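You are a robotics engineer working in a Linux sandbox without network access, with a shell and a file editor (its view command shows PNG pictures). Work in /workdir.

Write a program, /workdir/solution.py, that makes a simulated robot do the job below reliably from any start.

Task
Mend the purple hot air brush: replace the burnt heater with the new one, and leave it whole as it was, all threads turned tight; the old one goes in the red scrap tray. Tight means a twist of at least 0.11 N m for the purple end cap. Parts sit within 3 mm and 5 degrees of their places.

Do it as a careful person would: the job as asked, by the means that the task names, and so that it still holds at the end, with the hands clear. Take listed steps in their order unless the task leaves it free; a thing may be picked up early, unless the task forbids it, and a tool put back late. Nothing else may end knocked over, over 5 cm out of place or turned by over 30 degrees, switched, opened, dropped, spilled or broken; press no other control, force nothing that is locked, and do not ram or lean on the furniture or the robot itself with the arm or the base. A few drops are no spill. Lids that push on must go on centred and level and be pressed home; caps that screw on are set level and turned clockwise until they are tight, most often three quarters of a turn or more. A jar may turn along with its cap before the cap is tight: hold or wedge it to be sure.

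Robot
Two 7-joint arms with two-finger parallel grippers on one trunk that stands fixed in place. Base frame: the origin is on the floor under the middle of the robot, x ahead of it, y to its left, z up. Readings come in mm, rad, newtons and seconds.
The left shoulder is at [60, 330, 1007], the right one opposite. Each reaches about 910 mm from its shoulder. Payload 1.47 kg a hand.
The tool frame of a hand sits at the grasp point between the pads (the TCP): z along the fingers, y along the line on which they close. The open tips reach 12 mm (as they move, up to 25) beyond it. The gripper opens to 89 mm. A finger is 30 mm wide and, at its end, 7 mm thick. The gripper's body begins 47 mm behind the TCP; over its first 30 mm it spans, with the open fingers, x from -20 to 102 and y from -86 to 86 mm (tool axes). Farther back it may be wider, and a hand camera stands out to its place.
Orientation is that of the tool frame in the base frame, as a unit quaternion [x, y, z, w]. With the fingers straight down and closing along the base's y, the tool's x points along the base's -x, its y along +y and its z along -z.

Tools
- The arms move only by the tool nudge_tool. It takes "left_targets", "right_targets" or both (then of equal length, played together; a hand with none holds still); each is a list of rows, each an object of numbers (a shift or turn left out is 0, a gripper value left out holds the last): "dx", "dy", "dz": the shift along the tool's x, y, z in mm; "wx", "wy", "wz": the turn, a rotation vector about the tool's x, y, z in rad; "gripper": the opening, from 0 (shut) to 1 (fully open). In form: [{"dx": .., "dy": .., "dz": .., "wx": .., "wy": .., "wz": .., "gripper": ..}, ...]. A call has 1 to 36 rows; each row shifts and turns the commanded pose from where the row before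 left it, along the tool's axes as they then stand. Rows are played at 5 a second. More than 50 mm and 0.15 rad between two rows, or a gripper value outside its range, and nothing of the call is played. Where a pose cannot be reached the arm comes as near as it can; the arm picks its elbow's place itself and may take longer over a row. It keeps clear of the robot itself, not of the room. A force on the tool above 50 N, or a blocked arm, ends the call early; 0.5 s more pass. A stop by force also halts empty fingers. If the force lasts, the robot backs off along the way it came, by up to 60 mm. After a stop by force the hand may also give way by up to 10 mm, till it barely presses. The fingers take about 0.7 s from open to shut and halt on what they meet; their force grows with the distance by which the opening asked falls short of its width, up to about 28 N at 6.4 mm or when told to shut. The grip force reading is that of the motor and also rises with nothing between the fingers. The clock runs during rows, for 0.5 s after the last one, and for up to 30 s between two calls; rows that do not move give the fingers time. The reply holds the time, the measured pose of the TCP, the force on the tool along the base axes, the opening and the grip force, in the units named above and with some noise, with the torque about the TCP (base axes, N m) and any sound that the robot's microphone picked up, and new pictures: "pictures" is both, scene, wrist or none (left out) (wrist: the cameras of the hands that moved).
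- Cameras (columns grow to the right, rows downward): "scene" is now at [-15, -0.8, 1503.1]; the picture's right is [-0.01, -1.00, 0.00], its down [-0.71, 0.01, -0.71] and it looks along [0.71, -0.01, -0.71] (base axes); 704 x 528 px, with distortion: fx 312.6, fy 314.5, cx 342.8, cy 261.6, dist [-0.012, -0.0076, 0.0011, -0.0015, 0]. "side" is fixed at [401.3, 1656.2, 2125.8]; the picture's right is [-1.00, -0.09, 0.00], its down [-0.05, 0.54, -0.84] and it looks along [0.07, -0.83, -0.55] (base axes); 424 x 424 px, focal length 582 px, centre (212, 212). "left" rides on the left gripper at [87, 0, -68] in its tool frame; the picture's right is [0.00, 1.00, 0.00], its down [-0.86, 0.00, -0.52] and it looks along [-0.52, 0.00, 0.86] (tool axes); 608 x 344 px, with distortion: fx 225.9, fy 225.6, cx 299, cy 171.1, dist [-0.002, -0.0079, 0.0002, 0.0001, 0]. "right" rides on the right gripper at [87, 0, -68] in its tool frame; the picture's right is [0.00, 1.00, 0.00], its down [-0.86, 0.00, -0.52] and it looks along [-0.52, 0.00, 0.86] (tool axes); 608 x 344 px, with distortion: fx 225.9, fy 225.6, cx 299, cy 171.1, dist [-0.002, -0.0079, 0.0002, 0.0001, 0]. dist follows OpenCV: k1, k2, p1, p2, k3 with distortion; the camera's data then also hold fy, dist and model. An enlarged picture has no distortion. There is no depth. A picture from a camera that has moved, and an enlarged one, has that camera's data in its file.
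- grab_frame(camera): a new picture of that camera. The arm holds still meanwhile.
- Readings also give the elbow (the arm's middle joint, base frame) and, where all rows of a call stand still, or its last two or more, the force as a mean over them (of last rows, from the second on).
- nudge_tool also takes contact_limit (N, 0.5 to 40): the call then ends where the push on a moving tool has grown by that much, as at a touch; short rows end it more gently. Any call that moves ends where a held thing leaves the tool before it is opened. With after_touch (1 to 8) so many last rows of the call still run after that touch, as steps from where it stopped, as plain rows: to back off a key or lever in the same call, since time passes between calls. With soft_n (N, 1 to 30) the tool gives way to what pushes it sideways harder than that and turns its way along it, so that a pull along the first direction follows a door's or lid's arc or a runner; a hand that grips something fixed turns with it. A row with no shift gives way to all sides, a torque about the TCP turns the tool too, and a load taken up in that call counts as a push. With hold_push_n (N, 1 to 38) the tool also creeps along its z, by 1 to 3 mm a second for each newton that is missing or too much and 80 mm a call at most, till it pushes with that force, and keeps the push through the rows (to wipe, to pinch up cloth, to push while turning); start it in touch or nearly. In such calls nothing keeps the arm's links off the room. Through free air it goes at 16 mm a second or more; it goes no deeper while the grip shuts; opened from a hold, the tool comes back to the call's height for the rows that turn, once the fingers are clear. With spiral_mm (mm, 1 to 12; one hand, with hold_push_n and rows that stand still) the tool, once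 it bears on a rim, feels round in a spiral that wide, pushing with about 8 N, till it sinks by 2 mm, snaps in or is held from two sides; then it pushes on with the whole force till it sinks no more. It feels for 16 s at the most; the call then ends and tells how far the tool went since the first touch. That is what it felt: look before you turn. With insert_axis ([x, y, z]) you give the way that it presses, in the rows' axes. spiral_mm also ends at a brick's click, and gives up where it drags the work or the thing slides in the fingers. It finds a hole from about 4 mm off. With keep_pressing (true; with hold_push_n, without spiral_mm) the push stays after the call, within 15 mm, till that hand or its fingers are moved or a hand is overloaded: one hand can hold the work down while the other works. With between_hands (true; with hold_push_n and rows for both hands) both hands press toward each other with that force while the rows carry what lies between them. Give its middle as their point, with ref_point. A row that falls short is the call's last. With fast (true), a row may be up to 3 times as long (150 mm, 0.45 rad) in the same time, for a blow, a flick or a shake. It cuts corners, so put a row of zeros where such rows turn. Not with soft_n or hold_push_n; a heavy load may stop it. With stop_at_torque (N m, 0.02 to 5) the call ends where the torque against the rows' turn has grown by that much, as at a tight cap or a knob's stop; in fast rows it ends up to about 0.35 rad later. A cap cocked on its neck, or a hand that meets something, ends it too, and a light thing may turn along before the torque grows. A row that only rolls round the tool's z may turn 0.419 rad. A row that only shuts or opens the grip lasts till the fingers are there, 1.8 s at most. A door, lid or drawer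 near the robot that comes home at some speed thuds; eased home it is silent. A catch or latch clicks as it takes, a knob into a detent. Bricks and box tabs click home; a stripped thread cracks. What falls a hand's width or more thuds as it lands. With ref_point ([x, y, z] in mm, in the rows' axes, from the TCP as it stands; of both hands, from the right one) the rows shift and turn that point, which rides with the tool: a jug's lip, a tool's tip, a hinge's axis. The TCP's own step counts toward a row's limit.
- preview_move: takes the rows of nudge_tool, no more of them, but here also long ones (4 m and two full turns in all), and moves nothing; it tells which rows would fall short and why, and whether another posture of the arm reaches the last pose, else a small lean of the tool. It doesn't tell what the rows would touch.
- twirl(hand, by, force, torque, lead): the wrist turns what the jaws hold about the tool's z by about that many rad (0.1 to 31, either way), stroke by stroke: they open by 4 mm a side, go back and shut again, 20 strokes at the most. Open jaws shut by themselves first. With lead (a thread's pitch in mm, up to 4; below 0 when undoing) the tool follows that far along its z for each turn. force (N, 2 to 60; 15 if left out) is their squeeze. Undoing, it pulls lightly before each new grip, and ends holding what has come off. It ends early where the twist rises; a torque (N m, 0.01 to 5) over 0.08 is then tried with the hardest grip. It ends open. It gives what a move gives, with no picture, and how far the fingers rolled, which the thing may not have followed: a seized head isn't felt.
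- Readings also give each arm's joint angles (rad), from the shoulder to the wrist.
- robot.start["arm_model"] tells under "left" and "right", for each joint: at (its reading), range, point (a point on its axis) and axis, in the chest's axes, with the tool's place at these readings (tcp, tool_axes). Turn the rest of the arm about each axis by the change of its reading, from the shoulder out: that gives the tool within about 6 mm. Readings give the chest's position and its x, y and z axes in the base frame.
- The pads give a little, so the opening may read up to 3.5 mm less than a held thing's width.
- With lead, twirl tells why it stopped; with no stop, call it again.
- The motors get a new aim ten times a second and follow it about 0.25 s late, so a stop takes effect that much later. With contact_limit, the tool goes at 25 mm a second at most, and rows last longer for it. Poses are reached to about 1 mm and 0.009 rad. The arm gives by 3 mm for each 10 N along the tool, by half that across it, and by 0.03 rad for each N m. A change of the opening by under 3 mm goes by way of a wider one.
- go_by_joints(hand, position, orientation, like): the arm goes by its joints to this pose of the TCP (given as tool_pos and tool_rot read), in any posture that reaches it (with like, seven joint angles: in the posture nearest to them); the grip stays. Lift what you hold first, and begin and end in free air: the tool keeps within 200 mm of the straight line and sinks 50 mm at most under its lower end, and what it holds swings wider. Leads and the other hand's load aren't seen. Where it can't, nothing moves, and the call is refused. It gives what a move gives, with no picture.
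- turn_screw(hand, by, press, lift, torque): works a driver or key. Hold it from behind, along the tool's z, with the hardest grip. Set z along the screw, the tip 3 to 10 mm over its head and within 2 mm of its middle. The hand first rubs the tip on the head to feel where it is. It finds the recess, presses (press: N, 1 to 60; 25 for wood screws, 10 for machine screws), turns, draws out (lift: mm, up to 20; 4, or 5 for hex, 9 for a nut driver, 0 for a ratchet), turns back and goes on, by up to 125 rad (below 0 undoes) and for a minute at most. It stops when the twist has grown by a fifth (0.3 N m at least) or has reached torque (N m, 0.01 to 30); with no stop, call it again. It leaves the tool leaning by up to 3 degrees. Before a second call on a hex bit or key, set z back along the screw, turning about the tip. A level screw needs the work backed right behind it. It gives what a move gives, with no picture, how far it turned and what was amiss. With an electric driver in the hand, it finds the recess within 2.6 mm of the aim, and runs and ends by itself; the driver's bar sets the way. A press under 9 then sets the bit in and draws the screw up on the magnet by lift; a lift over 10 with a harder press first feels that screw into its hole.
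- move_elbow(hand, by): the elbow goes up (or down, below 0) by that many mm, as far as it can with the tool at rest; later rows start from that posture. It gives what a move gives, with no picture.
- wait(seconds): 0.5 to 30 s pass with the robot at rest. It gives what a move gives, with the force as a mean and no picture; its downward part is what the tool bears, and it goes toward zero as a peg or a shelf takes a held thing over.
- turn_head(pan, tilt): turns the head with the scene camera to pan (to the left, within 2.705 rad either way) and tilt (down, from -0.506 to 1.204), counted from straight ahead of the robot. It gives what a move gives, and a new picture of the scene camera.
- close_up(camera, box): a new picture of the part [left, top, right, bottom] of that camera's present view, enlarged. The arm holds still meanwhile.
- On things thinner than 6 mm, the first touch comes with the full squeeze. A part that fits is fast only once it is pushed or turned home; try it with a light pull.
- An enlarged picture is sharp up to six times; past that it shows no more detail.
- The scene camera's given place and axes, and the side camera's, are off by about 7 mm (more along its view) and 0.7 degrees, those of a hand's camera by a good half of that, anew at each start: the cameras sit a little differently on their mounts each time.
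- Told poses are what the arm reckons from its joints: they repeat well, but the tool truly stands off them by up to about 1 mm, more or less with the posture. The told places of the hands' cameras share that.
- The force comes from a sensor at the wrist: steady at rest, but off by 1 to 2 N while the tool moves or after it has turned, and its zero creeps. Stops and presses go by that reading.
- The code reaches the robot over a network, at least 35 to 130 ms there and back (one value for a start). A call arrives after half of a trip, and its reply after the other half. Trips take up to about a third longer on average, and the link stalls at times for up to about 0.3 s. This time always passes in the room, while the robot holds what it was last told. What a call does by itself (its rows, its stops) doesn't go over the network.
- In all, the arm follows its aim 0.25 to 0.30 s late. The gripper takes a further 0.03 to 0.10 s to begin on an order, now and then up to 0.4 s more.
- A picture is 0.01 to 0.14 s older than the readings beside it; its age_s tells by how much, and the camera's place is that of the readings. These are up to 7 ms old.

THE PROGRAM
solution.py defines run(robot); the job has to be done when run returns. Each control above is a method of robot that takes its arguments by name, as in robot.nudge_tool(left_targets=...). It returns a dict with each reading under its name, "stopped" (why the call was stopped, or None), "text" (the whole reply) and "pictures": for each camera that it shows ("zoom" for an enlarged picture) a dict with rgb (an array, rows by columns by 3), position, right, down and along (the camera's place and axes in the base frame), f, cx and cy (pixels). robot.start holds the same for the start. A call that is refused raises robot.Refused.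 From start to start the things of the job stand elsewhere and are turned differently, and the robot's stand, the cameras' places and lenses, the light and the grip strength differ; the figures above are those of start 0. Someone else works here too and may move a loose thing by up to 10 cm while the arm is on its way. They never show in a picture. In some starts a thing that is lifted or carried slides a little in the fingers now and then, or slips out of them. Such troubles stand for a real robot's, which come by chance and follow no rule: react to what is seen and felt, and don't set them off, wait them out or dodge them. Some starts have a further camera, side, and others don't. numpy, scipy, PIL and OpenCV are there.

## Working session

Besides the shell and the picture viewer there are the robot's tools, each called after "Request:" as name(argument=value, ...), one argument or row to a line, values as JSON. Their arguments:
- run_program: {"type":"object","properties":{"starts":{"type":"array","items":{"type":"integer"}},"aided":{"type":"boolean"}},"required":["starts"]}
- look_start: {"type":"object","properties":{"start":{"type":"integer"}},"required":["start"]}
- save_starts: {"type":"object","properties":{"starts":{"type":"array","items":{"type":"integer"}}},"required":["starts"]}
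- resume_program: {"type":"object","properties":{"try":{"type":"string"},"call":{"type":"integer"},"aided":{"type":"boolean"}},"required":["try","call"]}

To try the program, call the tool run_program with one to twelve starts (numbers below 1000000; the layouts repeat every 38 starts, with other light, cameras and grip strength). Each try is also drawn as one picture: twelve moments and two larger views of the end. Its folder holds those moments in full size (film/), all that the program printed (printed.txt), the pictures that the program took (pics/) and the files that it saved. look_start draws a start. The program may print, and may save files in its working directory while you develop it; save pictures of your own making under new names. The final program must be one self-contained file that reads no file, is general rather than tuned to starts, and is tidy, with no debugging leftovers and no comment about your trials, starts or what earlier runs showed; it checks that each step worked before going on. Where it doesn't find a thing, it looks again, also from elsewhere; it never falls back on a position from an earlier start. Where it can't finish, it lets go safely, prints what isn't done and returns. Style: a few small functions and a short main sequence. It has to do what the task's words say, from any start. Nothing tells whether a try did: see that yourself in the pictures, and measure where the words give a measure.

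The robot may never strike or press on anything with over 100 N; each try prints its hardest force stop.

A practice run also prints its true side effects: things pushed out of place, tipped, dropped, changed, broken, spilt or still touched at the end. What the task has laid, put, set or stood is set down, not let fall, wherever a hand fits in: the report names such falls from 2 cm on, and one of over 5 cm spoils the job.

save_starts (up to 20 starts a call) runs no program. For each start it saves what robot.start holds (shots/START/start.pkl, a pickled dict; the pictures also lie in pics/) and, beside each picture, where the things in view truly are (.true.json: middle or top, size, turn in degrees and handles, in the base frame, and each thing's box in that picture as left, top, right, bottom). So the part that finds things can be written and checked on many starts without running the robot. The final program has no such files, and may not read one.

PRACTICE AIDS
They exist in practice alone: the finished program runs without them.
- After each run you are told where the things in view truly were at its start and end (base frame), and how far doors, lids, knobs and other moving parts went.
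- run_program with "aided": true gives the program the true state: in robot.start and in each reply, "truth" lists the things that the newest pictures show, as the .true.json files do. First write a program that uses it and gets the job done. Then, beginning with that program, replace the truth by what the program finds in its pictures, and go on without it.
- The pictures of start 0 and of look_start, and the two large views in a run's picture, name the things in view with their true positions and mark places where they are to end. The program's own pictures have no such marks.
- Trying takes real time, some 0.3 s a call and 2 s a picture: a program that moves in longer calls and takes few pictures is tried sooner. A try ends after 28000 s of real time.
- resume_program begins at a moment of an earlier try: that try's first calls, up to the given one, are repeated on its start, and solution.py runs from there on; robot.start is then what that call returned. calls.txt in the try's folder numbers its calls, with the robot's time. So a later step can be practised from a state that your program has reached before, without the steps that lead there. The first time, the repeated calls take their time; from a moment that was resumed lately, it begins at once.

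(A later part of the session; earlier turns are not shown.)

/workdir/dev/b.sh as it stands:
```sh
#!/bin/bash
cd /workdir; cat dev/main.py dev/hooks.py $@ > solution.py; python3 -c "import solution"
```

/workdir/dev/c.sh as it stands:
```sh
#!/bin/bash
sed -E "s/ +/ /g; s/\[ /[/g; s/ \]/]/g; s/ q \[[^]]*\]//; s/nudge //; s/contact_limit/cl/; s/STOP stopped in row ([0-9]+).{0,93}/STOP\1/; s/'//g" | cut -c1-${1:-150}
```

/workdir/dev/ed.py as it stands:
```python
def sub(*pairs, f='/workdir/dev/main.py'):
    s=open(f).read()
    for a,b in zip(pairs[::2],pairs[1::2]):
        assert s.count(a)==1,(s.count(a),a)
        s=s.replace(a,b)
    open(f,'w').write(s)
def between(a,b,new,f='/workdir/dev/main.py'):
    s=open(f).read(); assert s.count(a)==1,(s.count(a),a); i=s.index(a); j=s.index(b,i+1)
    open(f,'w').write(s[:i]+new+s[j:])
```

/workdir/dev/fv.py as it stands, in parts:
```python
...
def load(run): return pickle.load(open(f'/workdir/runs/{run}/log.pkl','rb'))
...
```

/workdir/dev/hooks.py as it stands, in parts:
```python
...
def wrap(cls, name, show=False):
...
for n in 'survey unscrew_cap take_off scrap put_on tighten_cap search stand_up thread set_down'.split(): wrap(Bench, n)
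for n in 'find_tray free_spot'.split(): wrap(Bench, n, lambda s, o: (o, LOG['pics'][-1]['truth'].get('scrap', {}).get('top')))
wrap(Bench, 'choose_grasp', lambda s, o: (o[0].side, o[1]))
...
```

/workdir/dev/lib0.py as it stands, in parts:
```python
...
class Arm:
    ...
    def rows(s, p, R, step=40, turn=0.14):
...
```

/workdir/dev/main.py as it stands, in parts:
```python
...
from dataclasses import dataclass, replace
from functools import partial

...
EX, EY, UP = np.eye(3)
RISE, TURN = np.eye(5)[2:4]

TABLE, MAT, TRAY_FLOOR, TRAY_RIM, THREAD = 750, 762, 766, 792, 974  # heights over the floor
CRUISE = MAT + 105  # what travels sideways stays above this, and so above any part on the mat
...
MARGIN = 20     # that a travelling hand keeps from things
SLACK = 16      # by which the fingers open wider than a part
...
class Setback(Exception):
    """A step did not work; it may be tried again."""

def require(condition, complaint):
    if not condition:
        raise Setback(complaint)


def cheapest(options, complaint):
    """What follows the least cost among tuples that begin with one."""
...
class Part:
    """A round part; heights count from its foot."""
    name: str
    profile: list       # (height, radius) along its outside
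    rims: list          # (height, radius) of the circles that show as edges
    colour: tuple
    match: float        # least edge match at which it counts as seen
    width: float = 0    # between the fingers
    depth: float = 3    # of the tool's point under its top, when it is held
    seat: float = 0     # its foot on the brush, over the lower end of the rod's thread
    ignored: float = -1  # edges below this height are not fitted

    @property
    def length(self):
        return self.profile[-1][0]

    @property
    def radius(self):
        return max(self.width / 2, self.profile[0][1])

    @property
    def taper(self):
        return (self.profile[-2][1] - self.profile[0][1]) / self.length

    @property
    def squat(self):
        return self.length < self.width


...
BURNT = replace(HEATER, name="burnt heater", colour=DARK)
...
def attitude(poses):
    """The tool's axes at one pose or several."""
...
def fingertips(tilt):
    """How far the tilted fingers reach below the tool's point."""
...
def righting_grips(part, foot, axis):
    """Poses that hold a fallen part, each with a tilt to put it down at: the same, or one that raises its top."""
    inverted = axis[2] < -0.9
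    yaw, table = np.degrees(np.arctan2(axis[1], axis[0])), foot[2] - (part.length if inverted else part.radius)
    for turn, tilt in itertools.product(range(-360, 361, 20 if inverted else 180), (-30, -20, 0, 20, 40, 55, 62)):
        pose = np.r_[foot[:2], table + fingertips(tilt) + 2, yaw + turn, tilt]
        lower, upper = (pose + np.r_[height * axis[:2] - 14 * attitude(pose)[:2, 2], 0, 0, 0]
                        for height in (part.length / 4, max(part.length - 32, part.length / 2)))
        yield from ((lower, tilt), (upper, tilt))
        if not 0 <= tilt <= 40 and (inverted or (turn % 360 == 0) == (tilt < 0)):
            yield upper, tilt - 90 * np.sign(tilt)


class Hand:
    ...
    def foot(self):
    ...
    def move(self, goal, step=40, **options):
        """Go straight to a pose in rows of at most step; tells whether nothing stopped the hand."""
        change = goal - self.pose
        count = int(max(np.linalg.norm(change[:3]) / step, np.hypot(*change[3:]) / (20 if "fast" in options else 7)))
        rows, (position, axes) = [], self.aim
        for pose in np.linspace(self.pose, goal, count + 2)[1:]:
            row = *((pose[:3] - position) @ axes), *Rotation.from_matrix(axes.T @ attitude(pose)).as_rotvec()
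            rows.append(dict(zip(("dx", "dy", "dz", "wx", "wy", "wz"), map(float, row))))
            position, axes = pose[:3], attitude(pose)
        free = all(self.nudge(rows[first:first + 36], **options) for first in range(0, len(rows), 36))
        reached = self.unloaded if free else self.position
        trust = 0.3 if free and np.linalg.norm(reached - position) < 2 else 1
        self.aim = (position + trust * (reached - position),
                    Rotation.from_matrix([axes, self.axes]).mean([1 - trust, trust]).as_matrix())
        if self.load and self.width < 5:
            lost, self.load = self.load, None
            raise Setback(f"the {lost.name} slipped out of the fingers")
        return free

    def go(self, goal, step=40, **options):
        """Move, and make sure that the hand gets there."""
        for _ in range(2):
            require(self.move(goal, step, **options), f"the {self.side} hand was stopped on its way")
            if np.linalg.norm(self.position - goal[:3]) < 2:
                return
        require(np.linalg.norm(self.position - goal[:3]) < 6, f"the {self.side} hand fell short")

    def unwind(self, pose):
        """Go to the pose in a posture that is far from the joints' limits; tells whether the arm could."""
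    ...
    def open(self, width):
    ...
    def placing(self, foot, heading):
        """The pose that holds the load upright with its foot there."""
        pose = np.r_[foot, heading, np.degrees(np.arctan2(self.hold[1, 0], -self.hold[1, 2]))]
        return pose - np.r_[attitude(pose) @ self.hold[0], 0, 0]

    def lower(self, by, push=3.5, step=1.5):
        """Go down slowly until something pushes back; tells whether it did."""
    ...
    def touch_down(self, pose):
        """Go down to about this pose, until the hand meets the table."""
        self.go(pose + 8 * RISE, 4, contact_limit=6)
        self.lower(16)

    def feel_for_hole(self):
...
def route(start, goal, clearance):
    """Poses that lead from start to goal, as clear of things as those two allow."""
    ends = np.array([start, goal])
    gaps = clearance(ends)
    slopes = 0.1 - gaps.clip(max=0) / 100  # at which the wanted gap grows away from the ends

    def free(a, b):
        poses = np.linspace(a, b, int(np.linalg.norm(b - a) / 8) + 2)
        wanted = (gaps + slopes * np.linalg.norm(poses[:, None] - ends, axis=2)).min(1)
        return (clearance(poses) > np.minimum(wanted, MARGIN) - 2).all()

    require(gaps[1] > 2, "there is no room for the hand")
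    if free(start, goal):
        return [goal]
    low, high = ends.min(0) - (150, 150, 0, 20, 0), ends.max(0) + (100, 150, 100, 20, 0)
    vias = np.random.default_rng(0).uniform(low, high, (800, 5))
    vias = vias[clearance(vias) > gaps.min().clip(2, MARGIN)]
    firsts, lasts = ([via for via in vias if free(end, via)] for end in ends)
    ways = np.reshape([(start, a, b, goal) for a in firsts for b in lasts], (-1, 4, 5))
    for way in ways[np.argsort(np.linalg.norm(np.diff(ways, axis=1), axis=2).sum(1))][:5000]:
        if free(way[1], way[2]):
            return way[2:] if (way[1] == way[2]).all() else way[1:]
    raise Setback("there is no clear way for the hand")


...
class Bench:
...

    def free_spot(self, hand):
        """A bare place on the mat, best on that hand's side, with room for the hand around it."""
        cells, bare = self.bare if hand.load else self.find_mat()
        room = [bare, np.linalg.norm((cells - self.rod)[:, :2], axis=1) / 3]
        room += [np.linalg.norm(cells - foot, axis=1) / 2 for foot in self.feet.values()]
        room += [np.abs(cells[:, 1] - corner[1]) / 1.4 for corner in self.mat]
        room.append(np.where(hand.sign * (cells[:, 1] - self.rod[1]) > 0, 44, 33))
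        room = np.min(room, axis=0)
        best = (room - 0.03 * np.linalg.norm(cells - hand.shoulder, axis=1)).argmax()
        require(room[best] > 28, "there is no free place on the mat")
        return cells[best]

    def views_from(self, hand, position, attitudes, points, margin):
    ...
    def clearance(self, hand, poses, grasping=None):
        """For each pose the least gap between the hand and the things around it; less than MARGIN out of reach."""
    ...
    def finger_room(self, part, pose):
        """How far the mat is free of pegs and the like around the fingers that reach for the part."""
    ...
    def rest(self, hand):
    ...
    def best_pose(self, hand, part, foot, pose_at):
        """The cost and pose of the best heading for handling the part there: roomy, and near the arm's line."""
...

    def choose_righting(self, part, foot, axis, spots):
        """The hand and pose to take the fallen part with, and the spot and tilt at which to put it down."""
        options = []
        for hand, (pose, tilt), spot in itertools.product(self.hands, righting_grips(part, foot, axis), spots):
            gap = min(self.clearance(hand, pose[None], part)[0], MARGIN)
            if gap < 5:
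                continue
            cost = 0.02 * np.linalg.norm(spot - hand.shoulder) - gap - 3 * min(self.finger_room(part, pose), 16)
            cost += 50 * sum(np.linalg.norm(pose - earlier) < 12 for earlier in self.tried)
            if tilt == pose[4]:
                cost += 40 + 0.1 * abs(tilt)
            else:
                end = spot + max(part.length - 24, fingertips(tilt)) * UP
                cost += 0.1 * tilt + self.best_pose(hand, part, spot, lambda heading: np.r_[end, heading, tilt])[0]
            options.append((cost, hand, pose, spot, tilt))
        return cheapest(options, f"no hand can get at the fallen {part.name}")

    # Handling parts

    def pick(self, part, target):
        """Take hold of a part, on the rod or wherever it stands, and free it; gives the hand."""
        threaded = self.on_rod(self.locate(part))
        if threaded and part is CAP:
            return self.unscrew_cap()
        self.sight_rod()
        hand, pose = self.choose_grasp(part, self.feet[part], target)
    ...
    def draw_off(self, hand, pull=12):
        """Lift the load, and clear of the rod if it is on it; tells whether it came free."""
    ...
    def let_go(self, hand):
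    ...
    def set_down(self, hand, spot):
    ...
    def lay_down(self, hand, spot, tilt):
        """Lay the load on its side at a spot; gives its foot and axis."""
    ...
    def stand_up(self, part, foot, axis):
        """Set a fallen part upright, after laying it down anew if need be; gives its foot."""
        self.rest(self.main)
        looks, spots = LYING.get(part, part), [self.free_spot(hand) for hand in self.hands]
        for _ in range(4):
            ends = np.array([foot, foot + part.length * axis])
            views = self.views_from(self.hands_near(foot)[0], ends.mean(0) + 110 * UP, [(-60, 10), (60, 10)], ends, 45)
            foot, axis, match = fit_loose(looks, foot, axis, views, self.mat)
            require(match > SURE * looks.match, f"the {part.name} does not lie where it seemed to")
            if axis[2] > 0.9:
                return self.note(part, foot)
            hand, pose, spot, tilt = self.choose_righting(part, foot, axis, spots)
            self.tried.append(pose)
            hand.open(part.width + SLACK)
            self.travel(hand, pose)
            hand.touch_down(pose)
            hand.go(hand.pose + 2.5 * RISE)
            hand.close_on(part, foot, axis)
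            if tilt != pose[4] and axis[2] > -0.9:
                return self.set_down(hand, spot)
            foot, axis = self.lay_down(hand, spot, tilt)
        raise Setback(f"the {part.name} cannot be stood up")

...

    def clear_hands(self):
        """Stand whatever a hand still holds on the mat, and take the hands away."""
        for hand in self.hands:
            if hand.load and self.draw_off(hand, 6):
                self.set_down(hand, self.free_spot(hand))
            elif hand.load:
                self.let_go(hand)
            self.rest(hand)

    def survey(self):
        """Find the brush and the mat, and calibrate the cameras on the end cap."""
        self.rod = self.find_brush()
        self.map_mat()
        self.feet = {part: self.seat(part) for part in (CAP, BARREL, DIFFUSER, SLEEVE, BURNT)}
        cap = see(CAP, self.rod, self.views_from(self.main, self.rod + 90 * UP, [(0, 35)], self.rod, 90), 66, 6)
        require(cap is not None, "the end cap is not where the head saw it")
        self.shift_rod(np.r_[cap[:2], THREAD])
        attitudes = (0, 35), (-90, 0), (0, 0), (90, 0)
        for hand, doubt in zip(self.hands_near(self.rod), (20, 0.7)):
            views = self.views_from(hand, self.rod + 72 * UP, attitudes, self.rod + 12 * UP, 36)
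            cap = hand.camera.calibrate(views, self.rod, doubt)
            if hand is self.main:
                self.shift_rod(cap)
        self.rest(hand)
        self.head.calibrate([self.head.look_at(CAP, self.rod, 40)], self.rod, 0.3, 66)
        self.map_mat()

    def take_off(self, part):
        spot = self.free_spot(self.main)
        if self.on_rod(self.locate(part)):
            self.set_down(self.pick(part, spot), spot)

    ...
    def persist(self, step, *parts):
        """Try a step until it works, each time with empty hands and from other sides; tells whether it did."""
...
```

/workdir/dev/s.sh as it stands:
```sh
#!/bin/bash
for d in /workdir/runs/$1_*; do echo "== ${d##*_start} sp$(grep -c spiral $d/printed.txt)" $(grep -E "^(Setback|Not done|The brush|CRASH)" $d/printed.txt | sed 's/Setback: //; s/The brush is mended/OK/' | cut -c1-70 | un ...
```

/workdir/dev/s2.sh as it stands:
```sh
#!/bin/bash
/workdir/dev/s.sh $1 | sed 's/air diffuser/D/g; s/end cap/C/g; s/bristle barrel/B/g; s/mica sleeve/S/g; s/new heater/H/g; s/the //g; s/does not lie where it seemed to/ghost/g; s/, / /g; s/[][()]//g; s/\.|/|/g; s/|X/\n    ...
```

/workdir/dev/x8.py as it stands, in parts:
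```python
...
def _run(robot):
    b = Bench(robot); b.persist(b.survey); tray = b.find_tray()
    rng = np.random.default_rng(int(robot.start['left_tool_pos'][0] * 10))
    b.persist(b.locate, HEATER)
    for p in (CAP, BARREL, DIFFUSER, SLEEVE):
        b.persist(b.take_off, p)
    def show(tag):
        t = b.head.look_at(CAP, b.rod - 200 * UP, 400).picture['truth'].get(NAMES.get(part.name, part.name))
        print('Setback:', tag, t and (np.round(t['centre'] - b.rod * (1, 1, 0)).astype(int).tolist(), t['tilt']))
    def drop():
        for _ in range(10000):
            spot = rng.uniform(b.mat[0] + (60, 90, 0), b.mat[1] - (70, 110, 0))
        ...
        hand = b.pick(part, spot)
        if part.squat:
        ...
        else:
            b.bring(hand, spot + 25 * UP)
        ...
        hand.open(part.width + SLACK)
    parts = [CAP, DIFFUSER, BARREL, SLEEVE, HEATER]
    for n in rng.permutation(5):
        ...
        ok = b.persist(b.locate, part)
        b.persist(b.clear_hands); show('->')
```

```bash
cd /workdir/dev; cat > e16.py <<'EOF'
from ed import *
between("    def choose_righting(", "    # Handling parts", '''    def choose_righting(self, part, foot, axis, spots):
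        """The hand and pose to take the fallen part with, and which of its spots to put it down on, at what tilt."""
        @cache
        def landing(hand, tilt):
            some, rise = spots[hand][::len(spots[hand]) // 12 + 1], max(part.length - 24, fingertips(tilt)) * UP
            costs = [rank + self.best_pose(hand, part, spot, lambda heading: np.r_[spot + rise, heading, tilt])[0]
                     for rank, spot in enumerate(some)]
            return min(costs), some[np.argmin(costs)]
        options = []
        for hand, (pose, tilt) in itertools.product(self.hands, righting_grips(part, foot, axis)):
            gap = self.clearance(hand, pose[None], part)[0]
            if gap > 3:
                cost, spot = landing(hand, tilt)
                cost += 40 + 0.1 * abs(tilt) if tilt == pose[4] else 0.1 * tilt
                cost += 50 * sum(np.linalg.norm(pose - earlier) < 12 for earlier in self.tried)
                cost -= min(gap, MARGIN) + 3 * min(self.finger_room(part, pose), 16)
                options.append((cost, hand, pose, spot, tilt))
        return cheapest(options, f"no hand can get at the fallen {part.name}")

''')
sub('''    def free_spot(self, hand):
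        """A bare place on the mat, best on that hand's side, with room for the hand around it."""''',
'''    def free_spots(self, hand):
        """Bare places on the mat with room for the hand around them, the roomiest on that hand's side first."""''',
'''        best = (room - 0.03 * np.linalg.norm(cells - hand.shoulder, axis=1)).argmax()
        require(room[best] > 28, "there is no free place on the mat")
        return cells[best]
''', '''        require(room.max() > 28, "there is no free place on the mat")
        order = np.argsort(0.03 * np.linalg.norm(cells - hand.shoulder, axis=1) - room)
        return cells[order][room[order] > 28]
''',
"[self.free_spot(hand) for hand in self.hands]", "{hand: self.free_spots(hand) for hand in self.hands}",
"self.free_spot(self.main)", "self.free_spots(self.main)[0]",
"from functools import partial", "from functools import cache, partial",
'''        """Stand whatever a hand still holds on the mat, and take the hands away."""
        for hand in self.hands:
            if hand.load and self.draw_off(hand, 6):
                self.set_down(hand, self.free_spot(hand))
''', '''        """Put whatever a hand still holds on the mat, and take the hands away."""
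        for hand in self.hands:
            if hand.load and hand.axes[2] @ hand.hold[1] < 0.5:
                self.lay_down(hand, self.free_spots(hand)[0], hand.pose[4])
            elif hand.load and self.draw_off(hand, 6):
                self.set_down(hand, self.free_spots(hand)[0])
''',
'''            row = *((pose[:3] - position) @ axes), *Rotation.from_matrix(axes.T @ attitude(pose)).as_rotvec()
            rows.append(dict(zip(("dx", "dy", "dz", "wx", "wy", "wz"), map(float, row))))
''', '''            row = np.r_[(pose[:3] - position) @ axes, Rotation.from_matrix(axes.T @ attitude(pose)).as_rotvec()]
            pieces = int(np.degrees(np.linalg.norm(row[3:])) / (turn + 1)) + 1  # a hand that is rolled over needs more
            rows += pieces * [dict(zip(("dx", "dy", "dz", "wx", "wy", "wz"), (row / pieces).tolist()))]
''',
'''        change = goal - self.pose
        count = int(max(np.linalg.norm(change[:3]) / step, np.hypot(*change[3:]) / (20 if "fast" in options else 7)))
''', '''        change, turn = goal - self.pose, 20 if "fast" in options else 7
        count = int(max(np.linalg.norm(change[:3]) / step, np.hypot(*change[3:]) / turn))
''',
'''        if self.load and self.width < 5:
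            lost, self.load = self.load, None
''', '''        if self.load and self.width < self.load.width - 6:
            lost = self.load
            self.open(lost.width + SLACK)
''',
"    yaw, table = np.degrees(np.arctan2(axis[1], axis[0])), foot[2] - (part.length if inverted else part.radius)\n",
"    table = foot[2] + part.length * min(axis[2], 0) - (0 if inverted else part.radius)\n",
"    inverted = axis[2] < -0.9\n", "    inverted, yaw = axis[2] < -0.9, np.degrees(np.arctan2(axis[1], axis[0]))\n")
sub("part.length * min(axis[2], 0) - (0", "part.length * min(axis[2] - part.taper, 0) - (0")
sub("'find_tray free_spot'", "'find_tray'", f='/workdir/dev/hooks.py')
EOF
python3 e16.py; python3 --version; awk 'length>120' main.py; cd ..; f=runs/033_start356/printed.txt; n=$(grep -n "Setback: X" $f | head -1 | cut -d: -f1); sed -n "$n,\$p" $f | grep -E "choose|STOP" | dev/c.sh 150 | head -8; echo; f=runs/033_start352/printed.txt; grep -B7 -m1 "did not come" $f | dev/c.sh 150;  echo; f=runs/033_start343/printed.txt; grep -B3 -m1 "was stopped" $f | sed -E 's/ +/ /g' | cut -c1-260; f=runs/033_start355/printed.txt; n=$(grep -n "Setback: X" $f | head -1 | cut -d: -f1); sed -n "$n,\$p" $f | grep -B3 -m2 "was stopped" | sed -E 's/ +/ /g' | cut -c1-260
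```

```text
Python 3.13.15
 r choose_righting (left, array([513.3, 138.5, 787.9, 20. , 0.]), array([477.1, 267.9, 762.]), 0)
 m[398.6] l n25 {cl: 6} [513. 138.1 803.1 19.9 0.2] F [-0.4 0.3 1.1] Tz 0.0 w 50.4 STOP25 
 r choose_righting (left, array([513.5, 138.4, 788.3, -160. , 0.]), array([477.1, 267.9, 762.]), 0)
 m[448.4] l n25 {cl: 6} [513.8 137.5 802.7 -160.1 0.1] F [0.3 -0.2 0.6] Tz 0.0 w 50.0 STOP25 
 r choose_righting (left, array([513.3, 138.5, 788.2, 20. , 0.]), array([477.1, 267.9, 762.]), 0)
 m[489.3] l n25 {cl: 6} [513.3 138.2 803.3 20. -0.2] F [0.1 0.2 0.3] Tz 0.0 w 50.4 STOP25 
 r choose_righting (left, array([513.4, 138.5, 788. , -160. , 0.]), array([477.1, 267.9, 762.]), 0)
 m[545.0] l n25 {cl: 6} [514. 138.4 803. -160. 0.2] F [-0.3 0.4 0.9] Tz 0.01 w 50.4 STOP25 

S[1365.6] set_down []
 m[1367.3] l n5 [485.5 318.5 894.9 -27.7 -0.2] F [-0.1 -0.1 -0.2] Tz 0.0 w 26.0 
 f328 air diffuser l[315] k2 [484.8 318.6 867.2] d [-1.1 0.3 0.] lean 0.0 s 0.61 err [-0.1 -0.4 -0.3] tilt 0 yaw -91.0
 f329 air diffuser l[315] k4 [484.9 318.5 867.4] d [-1.1 0.3 0.2] lean 0.1 s 0.61 err [-0. -0.5 -0.1] tilt 0 yaw -91.0
 m[1368.4] l n1 [486.5 317.6 895.1 -27.7 -0.3] F [-0.1 -0.1 -0.2] Tz 0.0 w 26.0 
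 m[1373.3] l n25 {cl: 5} [487.1 318.1 820.4 -27.7 0.2] F [0.2 0. 0.6] Tz -0.01 w 26.0 STOP22 
 m[1374.5] l n17 {cl: 3.5} [487.1 317.8 820.4 -27.7 0.2] F [0.2 0.4 0.3] Tz 0.01 w 26.0 STOP3i 
Setback: the air diffuser did not come to stand.

 m[642.4] l nudge n7 [715.1 232.2 900.2 -13.8 0.2] F [-0.2 -0.1 -0.6] Tz 0.0 w 24.3 q [-0.2 0.8 0.7 1.1 -0.5 1.3 0.1] 
 m[643.2] l nudge n1 [713.2 226.9 901.1 -13.9 0.1] F [ 0. 0.1 -0.4] Tz 0.01 w 24.3 q [-0.2 0.8 0.7 1.2 -0.5 1.3 0.1] 
 m[649.5] l nudge n27 {'contact_limit': 6} [713.8 227. 796.8 -13.9 -0. ] F [-0.2 -0.3 0.1] Tz -0.01 w 24.3 q [-0.2 1. 0.6 1.3 -0.6 1.1 0.2] STOP stopped in row 27 (left hand): the force on the tool changed by as much as was asked; the commanded pose now l 
Setback: the left hand was stopped on its way.
 m[702.6] l nudge n4 [623.8 203.2 904.3 46.1 30.9] F [0.3 0.1 0.1] Tz -0.01 w 40.3 q [ 1.1 0.4 -0.8 2. -0.3 0.7 1.4] 
 m[705.1] l nudge n9 [628.3 194.5 885. -4. 62.1] F [ 0.1 -0.9 0.1] Tz 0.08 w 40.3 q [ 1.4 1.2 -1.4 2.4 -0.5 -0.9 1.5] 
 m[710.4] l nudge n23 {'contact_limit': 6} [628.7 195.7 804.3 -4.3 62. ] F [-0.9 -0.4 0.5] Tz 0.02 w 40.3 q [ 1.3 1.4 -1.3 2.3 -0.3 -1. 1.5] STOP stopped in row 23 (left hand): the force on the tool changed by as much as was asked; the commanded pose now l 
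Setback: the left hand was stopped on its way.
--
 m[804.1] l nudge n1 [649.2 192.5 892.4 46.8 10.1] F [ 0. 0. -0.1] Tz -0.01 w 40.3 q [ 0.7 0.5 -0.5 1.7 0.1 0.9 1. ] 
 m[806.4] l nudge n8 [636.4 194.3 893. -4.1 20.2] F [-0.3 -0.1 0.1] Tz 0.0 w 40.3 q [ 0.5 0.3 -0.3 2. 0. 0.5 0.2] 
 m[812.0] l nudge n24 {'contact_limit': 6} [637.4 193.4 803.4 -4.1 20.2] F [-0.9 -0.5 1.2] Tz 0.02 w 40.3 q [ 0.5 0.5 -0.2 2.1 0.1 0.3 0.1] STOP stopped in row 24 (left hand): the force on the tool changed by as much as was asked; the commanded pose now l 
Setback: the left hand was stopped on its way.
```

```bash
cd /workdir/dev; python3 - <<'EOF'
from ed import *
sub('''        self.go(pose + 8 * RISE, 4, contact_limit=6)
        self.lower(16)
''', '''        if self.move(pose + 8 * RISE, 4, contact_limit=6):
            self.lower(16)
        require(self.position[2] < pose[2] + 20, f"something is in the way of the {self.side} hand")
''')
sub("    def show(tag):", "    b.persist(b.scrap, BURNT)\n    def show(tag):", f='/workdir/dev/x8.py')
sub("        b.persist(b.clear_hands); show('->')\n", "        b.persist(b.clear_hands); show('->')\n        fails += not ok\n        if fails > 1: break\n", "    parts = [", "    fails = 0\n    parts = [", f='/workdir/dev/x8.py')
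EOF
./b.sh dev/x8.py
```

```text
(no output)
```

Request:
run_program(
  starts=[380,381,382,384,386,387,388,389,390,391,397,398],
  aided=true,
)

```text
start 380: the program ran to its end; ended at 1733 s after 1074 calls; force stops 0; side effects: none; picture: runs/034_start380/film.png
truly, at the start (base frame, mm): bristle barrel middle [570.0, 90.0, 924.0], turned -90.0 degrees; new heater middle [644.0, 48.0, 800.0], turned 112.0 degrees; purple end cap middle [570.0, 90.0, 987.0], turned -90.0 degrees; scrap top [675.0, -130.0, 766.0], turned -90.0 degrees
truly, at the end (base frame, mm): mica sleeve middle [600.0, 269.0, 800.0], turned 50.0 degrees; air diffuser middle [669.0, 243.0, 776.0], turned -80.0 degrees; bristle barrel middle [707.0, 166.0, 812.0], turned 94.0 degrees; new heater middle [527.0, -135.0, 800.0], turned 65.0 degrees; purple end cap middle [529.0, 323.0, 774.0], turned -105.0 degrees; burnt heater middle [674.0, -129.0, 804.0], turned 159.0 degrees; scrap top [675.0, -130.0, 766.0], turned -90.0 degrees

start 381: the program ran to its end; ended at 2089 s after 1102 calls; force stops 0; side effects: none; picture: runs/034_start381/film.png
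truly, at the start (base frame, mm): bristle barrel middle [620.0, 140.0, 924.0], turned -90.0 degrees; new heater middle [557.0, 11.0, 800.0], turned 168.0 degrees; purple end cap middle [620.0, 140.0, 987.0], turned -90.0 degrees; scrap top [725.0, -80.0, 766.0], turned -90.0 degrees
truly, at the end (base frame, mm): mica sleeve middle [576.0, 317.0, 800.0], turned 136.0 degrees; air diffuser middle [701.0, 29.0, 769.0], turned -125.0 degrees; bristle barrel middle [747.0, 166.0, 787.0], turned -96.0 degrees; new heater middle [576.0, -93.0, 800.0], turned 141.0 degrees; purple end cap middle [580.0, 127.0, 774.0], turned 99.0 degrees; burnt heater middle [727.0, -84.0, 804.0], turned 175.0 degrees; scrap top [725.0, -80.0, 766.0], turned -90.0 degrees; brush leaflet middle [665.0, -446.0, 883.0], turned -71.0 degrees

start 382: the program ran to its end; ended at 518 s after 284 calls; force stops 0; side effects: hb tip is still touched; picture: runs/034_start382/film.png
truly, at the start (base frame, mm): bristle barrel middle [620.0, 90.0, 924.0], turned -90.0 degrees; new heater middle [570.0, 8.0, 800.0], turned -144.0 degrees; purple end cap middle [620.0, 90.0, 987.0], turned -90.0 degrees; scrap top [671.0, -98.0, 766.0], turned -7.0 degrees; purple brush handle middle [619.0, 90.0, 872.0], turned -90.0 degrees
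truly, at the end (base frame, mm): bristle barrel middle [654.0, 265.0, 812.0], turned -90.0 degrees; new heater middle [570.0, 8.0, 800.0], turned -144.0 degrees; purple end cap middle [574.0, 154.0, 887.0], turned 124.0 degrees; burnt heater middle [678.0, -98.0, 804.0], turned -160.0 degrees; scrap top [671.0, -98.0, 766.0], turned -7.0 degrees; purple brush handle middle [619.0, 90.0, 877.0], turned -90.0 degrees; brush repair board middle [670.0, 90.0, 777.0], turned -90.0 degrees; red scrap tray middle [671.0, -98.0, 777.0], turned -7.0 degrees; brush leaflet middle [655.0, -496.0, 883.0], turned -85.0 degrees

start 384: the program ran to its end; ended at 1954 s after 998 calls; force stops 0; side effects: none; picture: runs/034_start384/film.png
truly, at the start (base frame, mm): bristle barrel middle [620.0, 140.0, 924.0], turned -90.0 degrees; new heater middle [588.0, -36.0, 800.0], turned -5.0 degrees; purple end cap middle [620.0, 140.0, 987.0], turned -90.0 degrees; scrap top [725.0, -80.0, 766.0], turned -90.0 degrees; purple brush handle middle [619.0, 140.0, 872.0], turned -90.0 degrees
truly, at the end (base frame, mm): mica sleeve middle [597.0, 228.0, 800.0], turned 170.0 degrees; air diffuser middle [632.0, 54.0, 769.0], turned 47.0 degrees; bristle barrel middle [577.0, 331.0, 812.0], turned 132.0 degrees; new heater middle [745.0, 367.0, 800.0], turned 144.0 degrees; purple end cap middle [496.0, 166.0, 762.0], turned -135.0 degrees; burnt heater middle [728.0, -76.0, 804.0], turned 174.0 degrees; scrap top [724.0, -78.0, 766.0], turned -90.0 degrees; brush leaflet middle [661.0, -460.0, 883.0], turned -80.0 degrees

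start 386: the program ran to its end; ended at 905 s after 440 calls; force stops 0; side effects: none; picture: runs/034_start386/film.png
truly, at the start (base frame, mm): bristle barrel middle [570.0, 40.0, 924.0], turned -90.0 degrees; new heater middle [595.0, -29.0, 800.0], turned -136.0 degrees; purple end cap middle [570.0, 40.0, 987.0], turned -90.0 degrees; scrap top [580.0, -184.0, 766.0], turned 160.0 degrees; purple brush handle middle [569.0, 40.0, 872.0], turned -90.0 degrees
truly, at the end (base frame, mm): mica sleeve middle [639.0, -92.0, 775.0], turned -56.0 degrees; air diffuser middle [682.0, 116.0, 769.0], turned -95.0 degrees; bristle barrel middle [632.0, 268.0, 812.0], turned -93.0 degrees; new heater middle [595.0, -29.0, 800.0], turned -136.0 degrees; purple end cap middle [529.0, 267.0, 774.0], turned 159.0 degrees; burnt heater middle [583.0, -187.0, 804.0], turned -164.0 degrees; scrap top [580.0, -184.0, 766.0], turned 160.0 degrees; purple brush handle middle [569.0, 40.0, 877.0], turned -90.0 degrees; red scrap tray middle [580.0, -184.0, 777.0], turned 160.0 degrees; brush repair board middle [620.0, 40.0, 777.0], turned -90.0 degrees; brush leaflet middle [636.0, -503.0, 883.0], turned -87.0 degrees

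start 387: the program ran to its end; ended at 1451 s after 735 calls; force stops 0; side effects: none; picture: runs/034_start387/film.png
truly, at the start (base frame, mm): bristle barrel middle [570.0, 90.0, 924.0], turned -90.0 degrees; new heater middle [495.0, 146.0, 800.0], turned 102.0 degrees; purple end cap middle [570.0, 90.0, 987.0], turned -90.0 degrees; scrap top [624.0, -101.0, 766.0], turned 92.0 degrees; purple brush handle middle [569.0, 90.0, 872.0], turned -90.0 degrees
truly, at the end (base frame, mm): mica sleeve middle [520.0, -63.0, 800.0], turned -171.0 degrees; air diffuser middle [651.0, 316.0, 769.0], turned 24.0 degrees; bristle barrel middle [525.0, -137.0, 812.0], turned -15.0 degrees; new heater middle [588.0, 270.0, 800.0], turned -9.0 degrees; purple end cap middle [509.0, 263.0, 774.0], turned -17.0 degrees; burnt heater middle [622.0, -101.0, 804.0], turned -175.0 degrees; scrap top [624.0, -101.0, 766.0], turned 92.0 degrees; brush leaflet middle [620.0, -468.0, 883.0], turned -76.0 degrees

start 388: the program ran to its end; ended at 1292 s after 694 calls; force stops 0; side effects: hb heater is still touched; picture: runs/034_start388/film.png
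truly, at the start (base frame, mm): bristle barrel middle [570.0, 40.0, 924.0], turned -90.0 degrees; new heater middle [620.0, 9.0, 800.0], turned -170.0 degrees; purple end cap middle [570.0, 40.0, 987.0], turned -90.0 degrees; scrap top [675.0, -180.0, 766.0], turned -90.0 degrees; purple brush handle middle [569.0, 40.0, 872.0], turned -90.0 degrees
truly, at the end (base frame, mm): mica sleeve middle [531.0, -191.0, 800.0], turned 132.0 degrees; air diffuser middle [534.0, 265.0, 769.0], turned 132.0 degrees; bristle barrel middle [605.0, -58.0, 812.0], turned 166.0 degrees; new heater middle [571.0, 222.0, 994.0], turned -137.0 degrees; purple end cap middle [674.0, -65.0, 774.0], turned 18.0 degrees; burnt heater middle [678.0, -185.0, 804.0], turned -175.0 degrees; scrap top [675.0, -180.0, 766.0], turned -90.0 degrees; purple brush handle middle [569.0, 40.0, 878.0], turned -90.0 degrees; brush repair board middle [620.0, 40.0, 777.0], turned -90.0 degrees; wooden linen sorter middle [625.0, 535.0, 766.0], turned -90.0 degrees

start 389: the program ran to its end; ended at 2430 s after 1329 calls; force stops 0; side effects: none; picture: runs/034_start389/film.png
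truly, at the start (base frame, mm): bristle barrel middle [570.0, 140.0, 924.0], turned -90.0 degrees; new heater middle [579.0, -75.0, 800.0], turned -23.0 degrees; purple end cap middle [570.0, 140.0, 987.0], turned -90.0 degrees; scrap top [675.0, -80.0, 766.0], turned -90.0 degrees; purple brush handle middle [569.0, 140.0, 872.0], turned -90.0 degrees
truly, at the end (base frame, mm): mica sleeve middle [624.0, 254.0, 800.0], turned -176.0 degrees; air diffuser middle [532.0, 330.0, 769.0], turned -39.0 degrees; bristle barrel middle [629.0, 188.0, 787.0], turned -117.0 degrees; new heater middle [527.0, -92.0, 800.0], turned 103.0 degrees; purple end cap middle [593.0, 310.0, 779.0], turned 158.0 degrees; burnt heater middle [677.0, -83.0, 804.0], turned 170.0 degrees; scrap top [676.0, -80.0, 766.0], turned -90.0 degrees; brush leaflet middle [656.0, -392.0, 883.0], turned -92.0 degrees

start 390: the program ran to its end; ended at 2139 s after 1140 calls; force stops 0; side effects: hb barrel on the floor; picture: runs/034_start390/film.png
truly, at the start (base frame, mm): bristle barrel middle [520.0, 90.0, 924.0], turned -90.0 degrees; new heater middle [363.0, -8.0, 759.0], turned -73.0 degrees; purple end cap middle [520.0, 90.0, 987.0], turned -90.0 degrees; scrap top [625.0, -130.0, 766.0], turned -90.0 degrees; purple brush handle middle [519.0, 90.0, 872.0], turned -90.0 degrees
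truly, at the end (base frame, mm): mica sleeve middle [478.0, -135.0, 800.0], turned -17.0 degrees; air diffuser middle [587.0, 196.0, 769.0], turned -90.0 degrees; bristle barrel middle [558.0, 516.0, 25.0], turned -110.0 degrees; new heater middle [482.0, 326.0, 800.0], turned 171.0 degrees; purple end cap middle [782.0, 138.0, 767.0], turned -62.0 degrees; burnt heater middle [627.0, -129.0, 804.0], turned 175.0 degrees; scrap top [625.0, -130.0, 766.0], turned -90.0 degrees; brush leaflet middle [618.0, -470.0, 883.0], turned -103.0 degrees

start 391: the program ran to its end; ended at 2020 s after 1063 calls; force stops 0; side effects: none; picture: runs/034_start391/film.png
truly, at the start (base frame, mm): bristle barrel middle [670.0, 190.0, 924.0], turned -90.0 degrees; new heater middle [667.0, 258.0, 800.0], turned -45.0 degrees; purple end cap middle [670.0, 190.0, 987.0], turned -90.0 degrees; scrap top [775.0, -30.0, 766.0], turned -90.0 degrees
truly, at the end (base frame, mm): mica sleeve middle [790.0, 427.0, 800.0], turned -90.0 degrees; air diffuser middle [699.0, 419.0, 769.0], turned -43.0 degrees; bristle barrel middle [733.0, 239.0, 787.0], turned -162.0 degrees; new heater middle [674.0, 263.0, 800.0], turned -44.0 degrees; purple end cap middle [638.0, 374.0, 774.0], turned 50.0 degrees; burnt heater middle [788.0, -24.0, 804.0], turned -174.0 degrees; scrap top [785.0, -24.0, 766.0], turned -89.0 degrees

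start 397: the program ran to its end; ended at 460 s after 227 calls; force stops 0; side effects: hb handle is still touched; picture: runs/034_start397/film.png
truly, at the start (base frame, mm): bristle barrel middle [620.0, 140.0, 924.0], turned -90.0 degrees; new heater middle [676.0, 143.0, 800.0], turned -58.0 degrees; purple end cap middle [620.0, 140.0, 987.0], turned -90.0 degrees; scrap top [623.0, -61.0, 766.0], turned -79.0 degrees
truly, at the end (base frame, mm): mica sleeve middle [756.0, 330.0, 800.0], turned -100.0 degrees; air diffuser middle [666.0, 271.0, 769.0], turned -111.0 degrees; bristle barrel middle [662.0, 228.0, 787.0], turned -111.0 degrees; new heater middle [676.0, 143.0, 800.0], turned -58.0 degrees; purple end cap middle [582.0, 331.0, 774.0], turned 46.0 degrees; burnt heater middle [626.0, -63.0, 804.0], turned 160.0 degrees; scrap top [623.0, -61.0, 766.0], turned -79.0 degrees; purple brush handle middle [618.0, 138.0, 879.0], turned -90.0 degrees; brush repair board middle [670.0, 140.0, 777.0], turned -90.0 degrees; red scrap tray middle [623.0, -61.0, 777.0], turned -79.0 degrees; wooden linen sorter middle [675.0, 635.0, 766.0], turned -90.0 degrees

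start 398: the program ran to its end; ended at 1352 s after 889 calls; force stops 0; side effects: none; picture: runs/034_start398/film.png
truly, at the start (base frame, mm): bristle barrel middle [570.0, 90.0, 924.0], turned -90.0 degrees; new heater middle [589.0, 22.0, 800.0], turned -138.0 degrees; purple end cap middle [570.0, 90.0, 987.0], turned -90.0 degrees; scrap top [675.0, -130.0, 766.0], turned -90.0 degrees
truly, at the end (base frame, mm): mica sleeve middle [525.0, 186.0, 800.0], turned -89.0 degrees; air diffuser middle [814.0, 145.0, 763.0], turned -63.0 degrees; bristle barrel middle [606.0, 265.0, 812.0], turned -89.0 degrees; new heater middle [589.0, 22.0, 800.0], turned -138.0 degrees; purple end cap middle [683.0, 256.0, 779.0], turned 84.0 degrees; burnt heater middle [677.0, -128.0, 804.0], turned 158.0 degrees; scrap top [675.0, -130.0, 766.0], turned -90.0 degrees
```

```bash
cd /workdir/dev; cp main.py main_v7.py; ./s2.sh 034
```

```text
== 380 sp0 X B 55 202 787 90|-> 136 76 812 0|there is no clear way for hand
   X D 99 153 776 42|8 D is nowhere in sight|-> 99 153 776 42
   X C 32 100 774 180|-> -41 233 774 0
   X S 51 -107 775 90|-> 30 179 800 180
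   X H 21 -130 773 93|-> -43 -225 800 0|
== 381 sp0 C slipped out of fingers
   X H 47 -91 773 93|there is no room for hand|-> -46 -234 800 0
   X D 79 -112 769 0|-> 79 -112 769 0
   X S 86 40 775 90|-> -46 176 800 180|there is no room for hand
   X C -42 -14 774 180|8 no hand can get at fallen C|-> -42 -14 774 180
   X B 125 25 787 90|8 no hand can get at fallen B|-> 125 25 787 90|
== 382 sp0 X C -45 65 779 90|16 there is no clear way for hand|-> -46 66 887 90|32 there is no clear way for hand|
== 384 sp0 X S 63 -107 775 90|S ghost|S cannot be stood up|-> -23 87 800 0
   X C -122 23 762 0|-> -122 23 762 0
   X B 20 -117 786 90|-> -41 188 812 0
   X D 14 -89 769 0|-> 14 -89 769 0
   X H 39 107 773 93|fingers missed H|H cannot be stood up|there is no room for hand|-> 127 224 800 0|
== 386 sp0 X B 20 135 787 90|-> 63 228 812 0
   X C 77 -45 779 90|-> -40 227 774 0|8 there is no clear way for hand
   X S 70 -132 775 90|16 there is no clear way for hand|-> 70 -132 775 90|16 there is no clear way for hand|
== 387 sp0 X B -22 -76 787 90|-> -46 -229 812 0
   X D -8 107 769 180|D ghost|-> 81 225 769 0
   X H 97 -56 773 93|-> 17 179 800 0
   X S 75 56 775 90|-> -50 -154 800 0|C is not where it should be
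   X C -61 173 774 0|-> -61 173 774 0|
== 388 sp0 X S 71 -81 775 90|-> -39 -229 800 0
   X C 103 -103 774 0|-> 103 -103 774 0
   X B 38 145 787 90|there is no room for hand|-> 35 -96 812 0
   X D 62 138 769 180|-> -36 227 769 0
   X H 45 140 773 93|16 left hand fell short|-> 1 184 994 34|
== 389 sp0 X C 21 172 779 90|8 no hand can get at fallen C|-> 21 172 779 90|right hand was stopped on its way
   X D 120 104 769 180|there is no clear way for hand|-> -40 191 769 0
   X S 38 -53 774 90|-> 56 115 800 180
   X H 95 189 773 93|-> -45 -232 800 0
   X B 58 48 787 90|8 no hand can get at fallen B|-> 57 48 787 90|
== 390 sp0 X B 39 426 25 90|2 B ghost|fingers missed B|2 B ghost|fingers missed B|2 B ghost|-> 38 423 25 90
   X S -33 158 775 90|-> -42 -228 800 0|there is no room for hand
   X C 262 46 767 90|C is nowhere in sight|7 C ghost|-> 262 46 767 90|
== 391 sp0 X D -20 -112 775 90|D slipped out of fingers|D ghost|D cannot be stood up|D slipped out of fingers|12 D did not come to stand|-> 22 224 802 1|2 D did not come to stand
   X B 55 43 787 90|no hand can get at fallen B|B ghost|3 no hand can get at fallen B|B ghost|2 no hand can get at fallen B|-> 60 42 787 90|
== 397 sp0 8 there is no clear way for hand
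   X B 42 89 787 90|16 there is no clear way for hand|-> 42 89 787 90|32 there is no clear way for hand|
== 398 sp0 X D 244 57 763 90|8 there is no room for hand|-> 244 56 763 90
   X C 113 168 779 90|C ghost|3 no hand can get at fallen C|C ghost|3 no hand can get at fallen C|-> 113 167 779 90|
```

```bash
cd /workdir; grep -B9 -m1 "no clear way" runs/034_start382/printed.txt | sed -E 's/ +/ /g; s/ F \[[^]]*\] Tz [-0-9.]*//' | cut -c1-150; echo; grep -B12 -m1 "fell short" runs/034_start388/printed.txt | sed -E 's/ +/ /g; s/ F \[[^]]*\] Tz [-0-9.]*//' | cut -c1-150; grep choose_r runs/034_start388/printed.txt | tail -1;  grep -A6 -m1 "fell short" runs/034_start388/printed.txt | sed -E 's/ +/ /g; s/ F \[[^]]*\] Tz [-0-9.]*//' | cut -c1-150; echo; grep -B7 -m1 "did not come" runs/034_start391/printed.txt | dev/c.sh; grep -B3 -m1 "no clear way" runs/034_start386/printed.txt | dev/c.sh
```

```text
 r choose_righting ('left', array([558.3, 142.5, 787.9, 33.5, 62. ]), array([577.7, 312.2, 762. ]), 62)
 m[470.4] l nudge n1 [575.3 152.2 907.2 70.8 4.8] w 49.5 q [ 0.6 0.3 -0.2 1.8 -0. 1. 1.6] 
 m[474.2] l nudge n5 [546.1 188. 894.3 55.4 31.6] w 49.5 q [ 0.8 0.2 -0.3 2.1 -0.7 0.9 1.9] 
 m[476.0] l nudge n6 [558.2 142.4 893. 33.6 61.9] w 49.5 q [ 1. 0.3 -0.4 2.2 -1.4 0.9 2.4] 
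 m[481.6] l nudge n25 {'contact_limit': 6} [557.9 141.9 797. 33.6 61.9] w 49.5 q [ 1. 0.5 -0.3 2.2 -1.5 0.9 2.6] 
 m[484.1] l nudge n11 {'contact_limit': 3.5} [557.5 142.4 785.9 33.5 62. ] w 49.5 q [ 1. 0.6 -0.3 2.2 -1.5 0.8 2.6] STOP stopped in row 10 (left hand)
 m[484.9] l nudge n1 [557.6 142.5 788.6 33.6 61.9] w 49.5 q [ 1. 0.5 -0.3 2.2 -1.5 0.8 2.6] 
 m[486.1] l nudge n1 [557.6 142.8 788.5 32.8 62.2] w 34.1 q [ 1. 0.6 -0.3 2.2 -1.5 0.9 2.6] 
 m[488.3] l nudge n8 [557.6 142.3 896.1 33.1 62.2] w 34.1 q [ 1. 0.3 -0.3 2.2 -1.4 0.9 2.3] 
Setback: there is no clear way for the hand.

 m[1190.3] l nudge n6 [628. 158. 897.2 31.5 49. ] w 35.1 q [ 1.3 0.5 -0.9 2.1 -0.9 0.5 1.8] 
 m[1192.7] l nudge n7 [597.2 180.8 881.9 -13.3 61.9] w 35.1 q [ 0.2 0.2 0.1 2.3 -3. 0.4 3. ] 
 m[1197.7] l nudge n22 {'contact_limit': 6} [597.1 179.7 796.5 -13.3 61.8] w 35.1 q [-0.4 0.5 0.7 2.3 -3. 0.7 2.7] 
 m[1200.0] l nudge n11 {'contact_limit': 3.5} [597.3 180.6 787.5 -13.3 61.8] w 35.1 q [-0.4 0.5 0.6 2.3 -3. 0.7 2.7] STOP stopped in row 9 (left hand)
 m[1200.8] l nudge n1 [596.9 179.7 789.8 -12.3 61.9] w 35.1 q [-0.4 0.5 0.7 2.3 -3. 0.7 2.7] 
 m[1201.9] l nudge n1 [597. 180.2 789.6 -12.3 61.9] w 18.9 q [-0.4 0.5 0.7 2.3 -3. 0.7 2.7] 
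S[1201.9] set_down []
 m[1203.9] l nudge n7 [597.3 181.1 889.2 -12.3 61.8] w 18.9 q [-0.9 0.3 1.1 2.3 -2.8 0.5 2.6] 
 m[1207.3] l nudge n7 [609.2 171.5 901.6 -59.4 60.5] w 18.9 q [-1. 1.1 1.2 1.7 -3.1 -0.4 1.8] 
 m[1208.7] l nudge n4 [609.9 186.3 933.9 -56.5 34.1] w 18.9 q [-0.3 0.6 0.5 1.4 -2.9 -0.8 2.1] 
 m[1210.3] l nudge n10 [617.3 203.9 928.9 -55.8 6.8] w 18.9 q [ 0.2 1.1 -0.1 0.4 -3. -1.5 2.3] 
 m[1211.1] l nudge n6 [616.1 204.1 928.8 -55.6 6.6] w 18.9 q [ 0.2 1.1 -0.1 0.4 -3. -1.5 2.3] 
Setback: the left hand fell short.
 r choose_righting ('left', array([597.4, 180.3, 788.4, -12.9,  62. ]), array([620.2, 242.2, 762. ]), np.int64(-28))
Setback: the left hand fell short.
 m[1213.9] l nudge n10 {'contact_limit': 6} [615.4 203.9 936.6 -55.7 6.6] w 18.9 q [ 0.2 1.1 -0.1 0.4 -3. -1.5 2.3] 
 m[1214.9] l nudge n1 {'contact_limit': 6} [614. 204.5 936.5 -55.5 6.7] w 18.9 q [ 0.2 1.1 -0.1 0.4 -3. -1.5 2.3] 
 r lift True
S[1214.9] set_down []
 m[1215.9] l nudge n6 [613.9 204.5 936.3 -55.5 6.7] w 18.9 q [ 0.2 1.1 -0.1 0.4 -3. -1.5 2.3] 
 m[1216.7] l nudge n6 [613.2 205.2 935.7 -55.7 6.3] w 18.9 q [ 0.2 1.1 -0.1 0.5 -3. -1.5 2.3] 

 m[1046.1] l n15 [698.8 438. 887.7 -73. 70.2] F [-2.9 -2.5 3.3] Tz 0.39 w 26.4 
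 f170 air diffuser l[127] k2 [703.9 421.2 875.8] d [-0.8 1.5 -0.] lean 0.0 s 0.64 err [-0.1 0.2 -0.7] tilt 0 yaw -88.0
 f171 air diffuser l[127] k4 [703.9 421.4 876.7] d [-0.8 1.7 0.9] lean 1.1 s 0.65 err [-0.2 0.5 0.2] tilt 0 yaw -88.0
 m[1047.1] l n1 [696.5 434.7 888. -71.3 70.1] F [-3. -2.7 3.1] Tz 0.4 w 26.4 
 m[1047.9] l n1 [696.4 434.3 887.1 -71.7 70.] F [-3.1 -2.1 3.] Tz 0.39 w 26.4 
 m[1053.0] l n26 {cl: 5} [696.9 433.6 806.4 -72.4 70.] F [0.2 0. 0.7] Tz -0.04 w 26.4 STOP22 
 m[1054.0] l n17 {cl: 3.5} [697.4 433.8 806.1 -71.7 69.8] F [0.2 0.4 0.5] Tz -0.04 w 26.4 STOP2i 
Setback: the air diffuser did not come to stand.
 m[851.6] r n6 [647.3 -83.4 868. 25.7 55.9] F [0.4 0. 0.] Tz 0.01 w 24.3 
 m[852.7] r n1 [647.5 -83.4 867.7 25.7 55.9] F [0.1 0.1 0.] Tz -0.02 w 39.5 
 m[854.0] r n3 [647.3 -83.6 903.8 25.5 55.8] F [-0.1 0.1 0.] Tz -0.02 w 39.5 
Setback: there is no clear way for the hand.
```

```bash
cd /workdir/dev; python3 - <<'EOF'
from ed import *
sub("ends.min(0) - (150, 150, 0, 20, 0), ends.max(0) + (100, 150, 100, 20, 0)",
    "ends.min(0) - (150, 150, 0, 20, 0), ends.max(0) + (100, 150, 100, 20, 0)\n    low[4], high[4] = min(low[4], 10), max(high[4], 10)",
    "np.random.default_rng(0).uniform(low, high, (800, 5))", "RANDOM.uniform(low, high, (800, 5))",
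    "RISE, TURN = np.eye(5)[2:4]\n", "RISE, TURN = np.eye(5)[2:4]\nRANDOM = np.random.default_rng(0)\n",
'''    @property
    def unloaded(self):''', '''    @property
    def upright(self):
        """The tilt at which the load hangs upright."""
        return np.degrees(np.arctan2(self.hold[1, 0], -self.hold[1, 2]))

    @property
    def unloaded(self):''',
"np.r_[foot, heading, np.degrees(np.arctan2(self.hold[1, 0], -self.hold[1, 2]))]", "np.r_[foot, heading, self.upright]",
)
between("    def clear_hands(", "    def survey(", '''    def empty(self, hand):
        """Put what the hand holds on the mat, unless it is fast."""
        if not self.draw_off(hand, 6):
            self.let_go(hand)
        elif -40 < hand.upright < 75:
            self.set_down(hand, self.free_spots(hand)[0])
        else:
            self.lay_down(hand, self.free_spots(hand)[0], (hand.upright + 25) % 90 - 25)

    def clear_hands(self):
        """Empty the hands and take them away; one that is stuck leaves straight upward."""
        for hand in self.hands:
            try:
                if hand.load:
                    self.empty(hand)
                self.rest(hand)
            except Stuck:
                hand.move(np.r_[hand.pose[:2], THREAD + 220, hand.pose[3:]], 5, contact_limit=10)
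                if hand.position[2] > THREAD + 120:
                    hand.unwind(hand.home)
                raise

''')
sub('''def require(condition, complaint):
    if not condition:
        raise Setback(complaint)''', '''class Stuck(Setback):
    """A hand cannot get to its goal from where it is."""


def require(condition, complaint, kind=Setback):
    if not condition:
        raise kind(complaint)''',
'''hand fell short")''', '''hand fell short", Stuck)''',
'''raise Setback("there is no clear way for the hand")''', '''raise Stuck("there is no clear way for the hand")''')
EOF
awk 'length>120' main.py; cat > x7.py <<'EOF'

wrap(Bench, 'choose_righting', lambda s, o: (o[0].side, *o[1:]))
wrap(Hand, 'wring', lambda s, o: o)
EOF
./b.sh dev/x7.py
```

```text
(no output)
```

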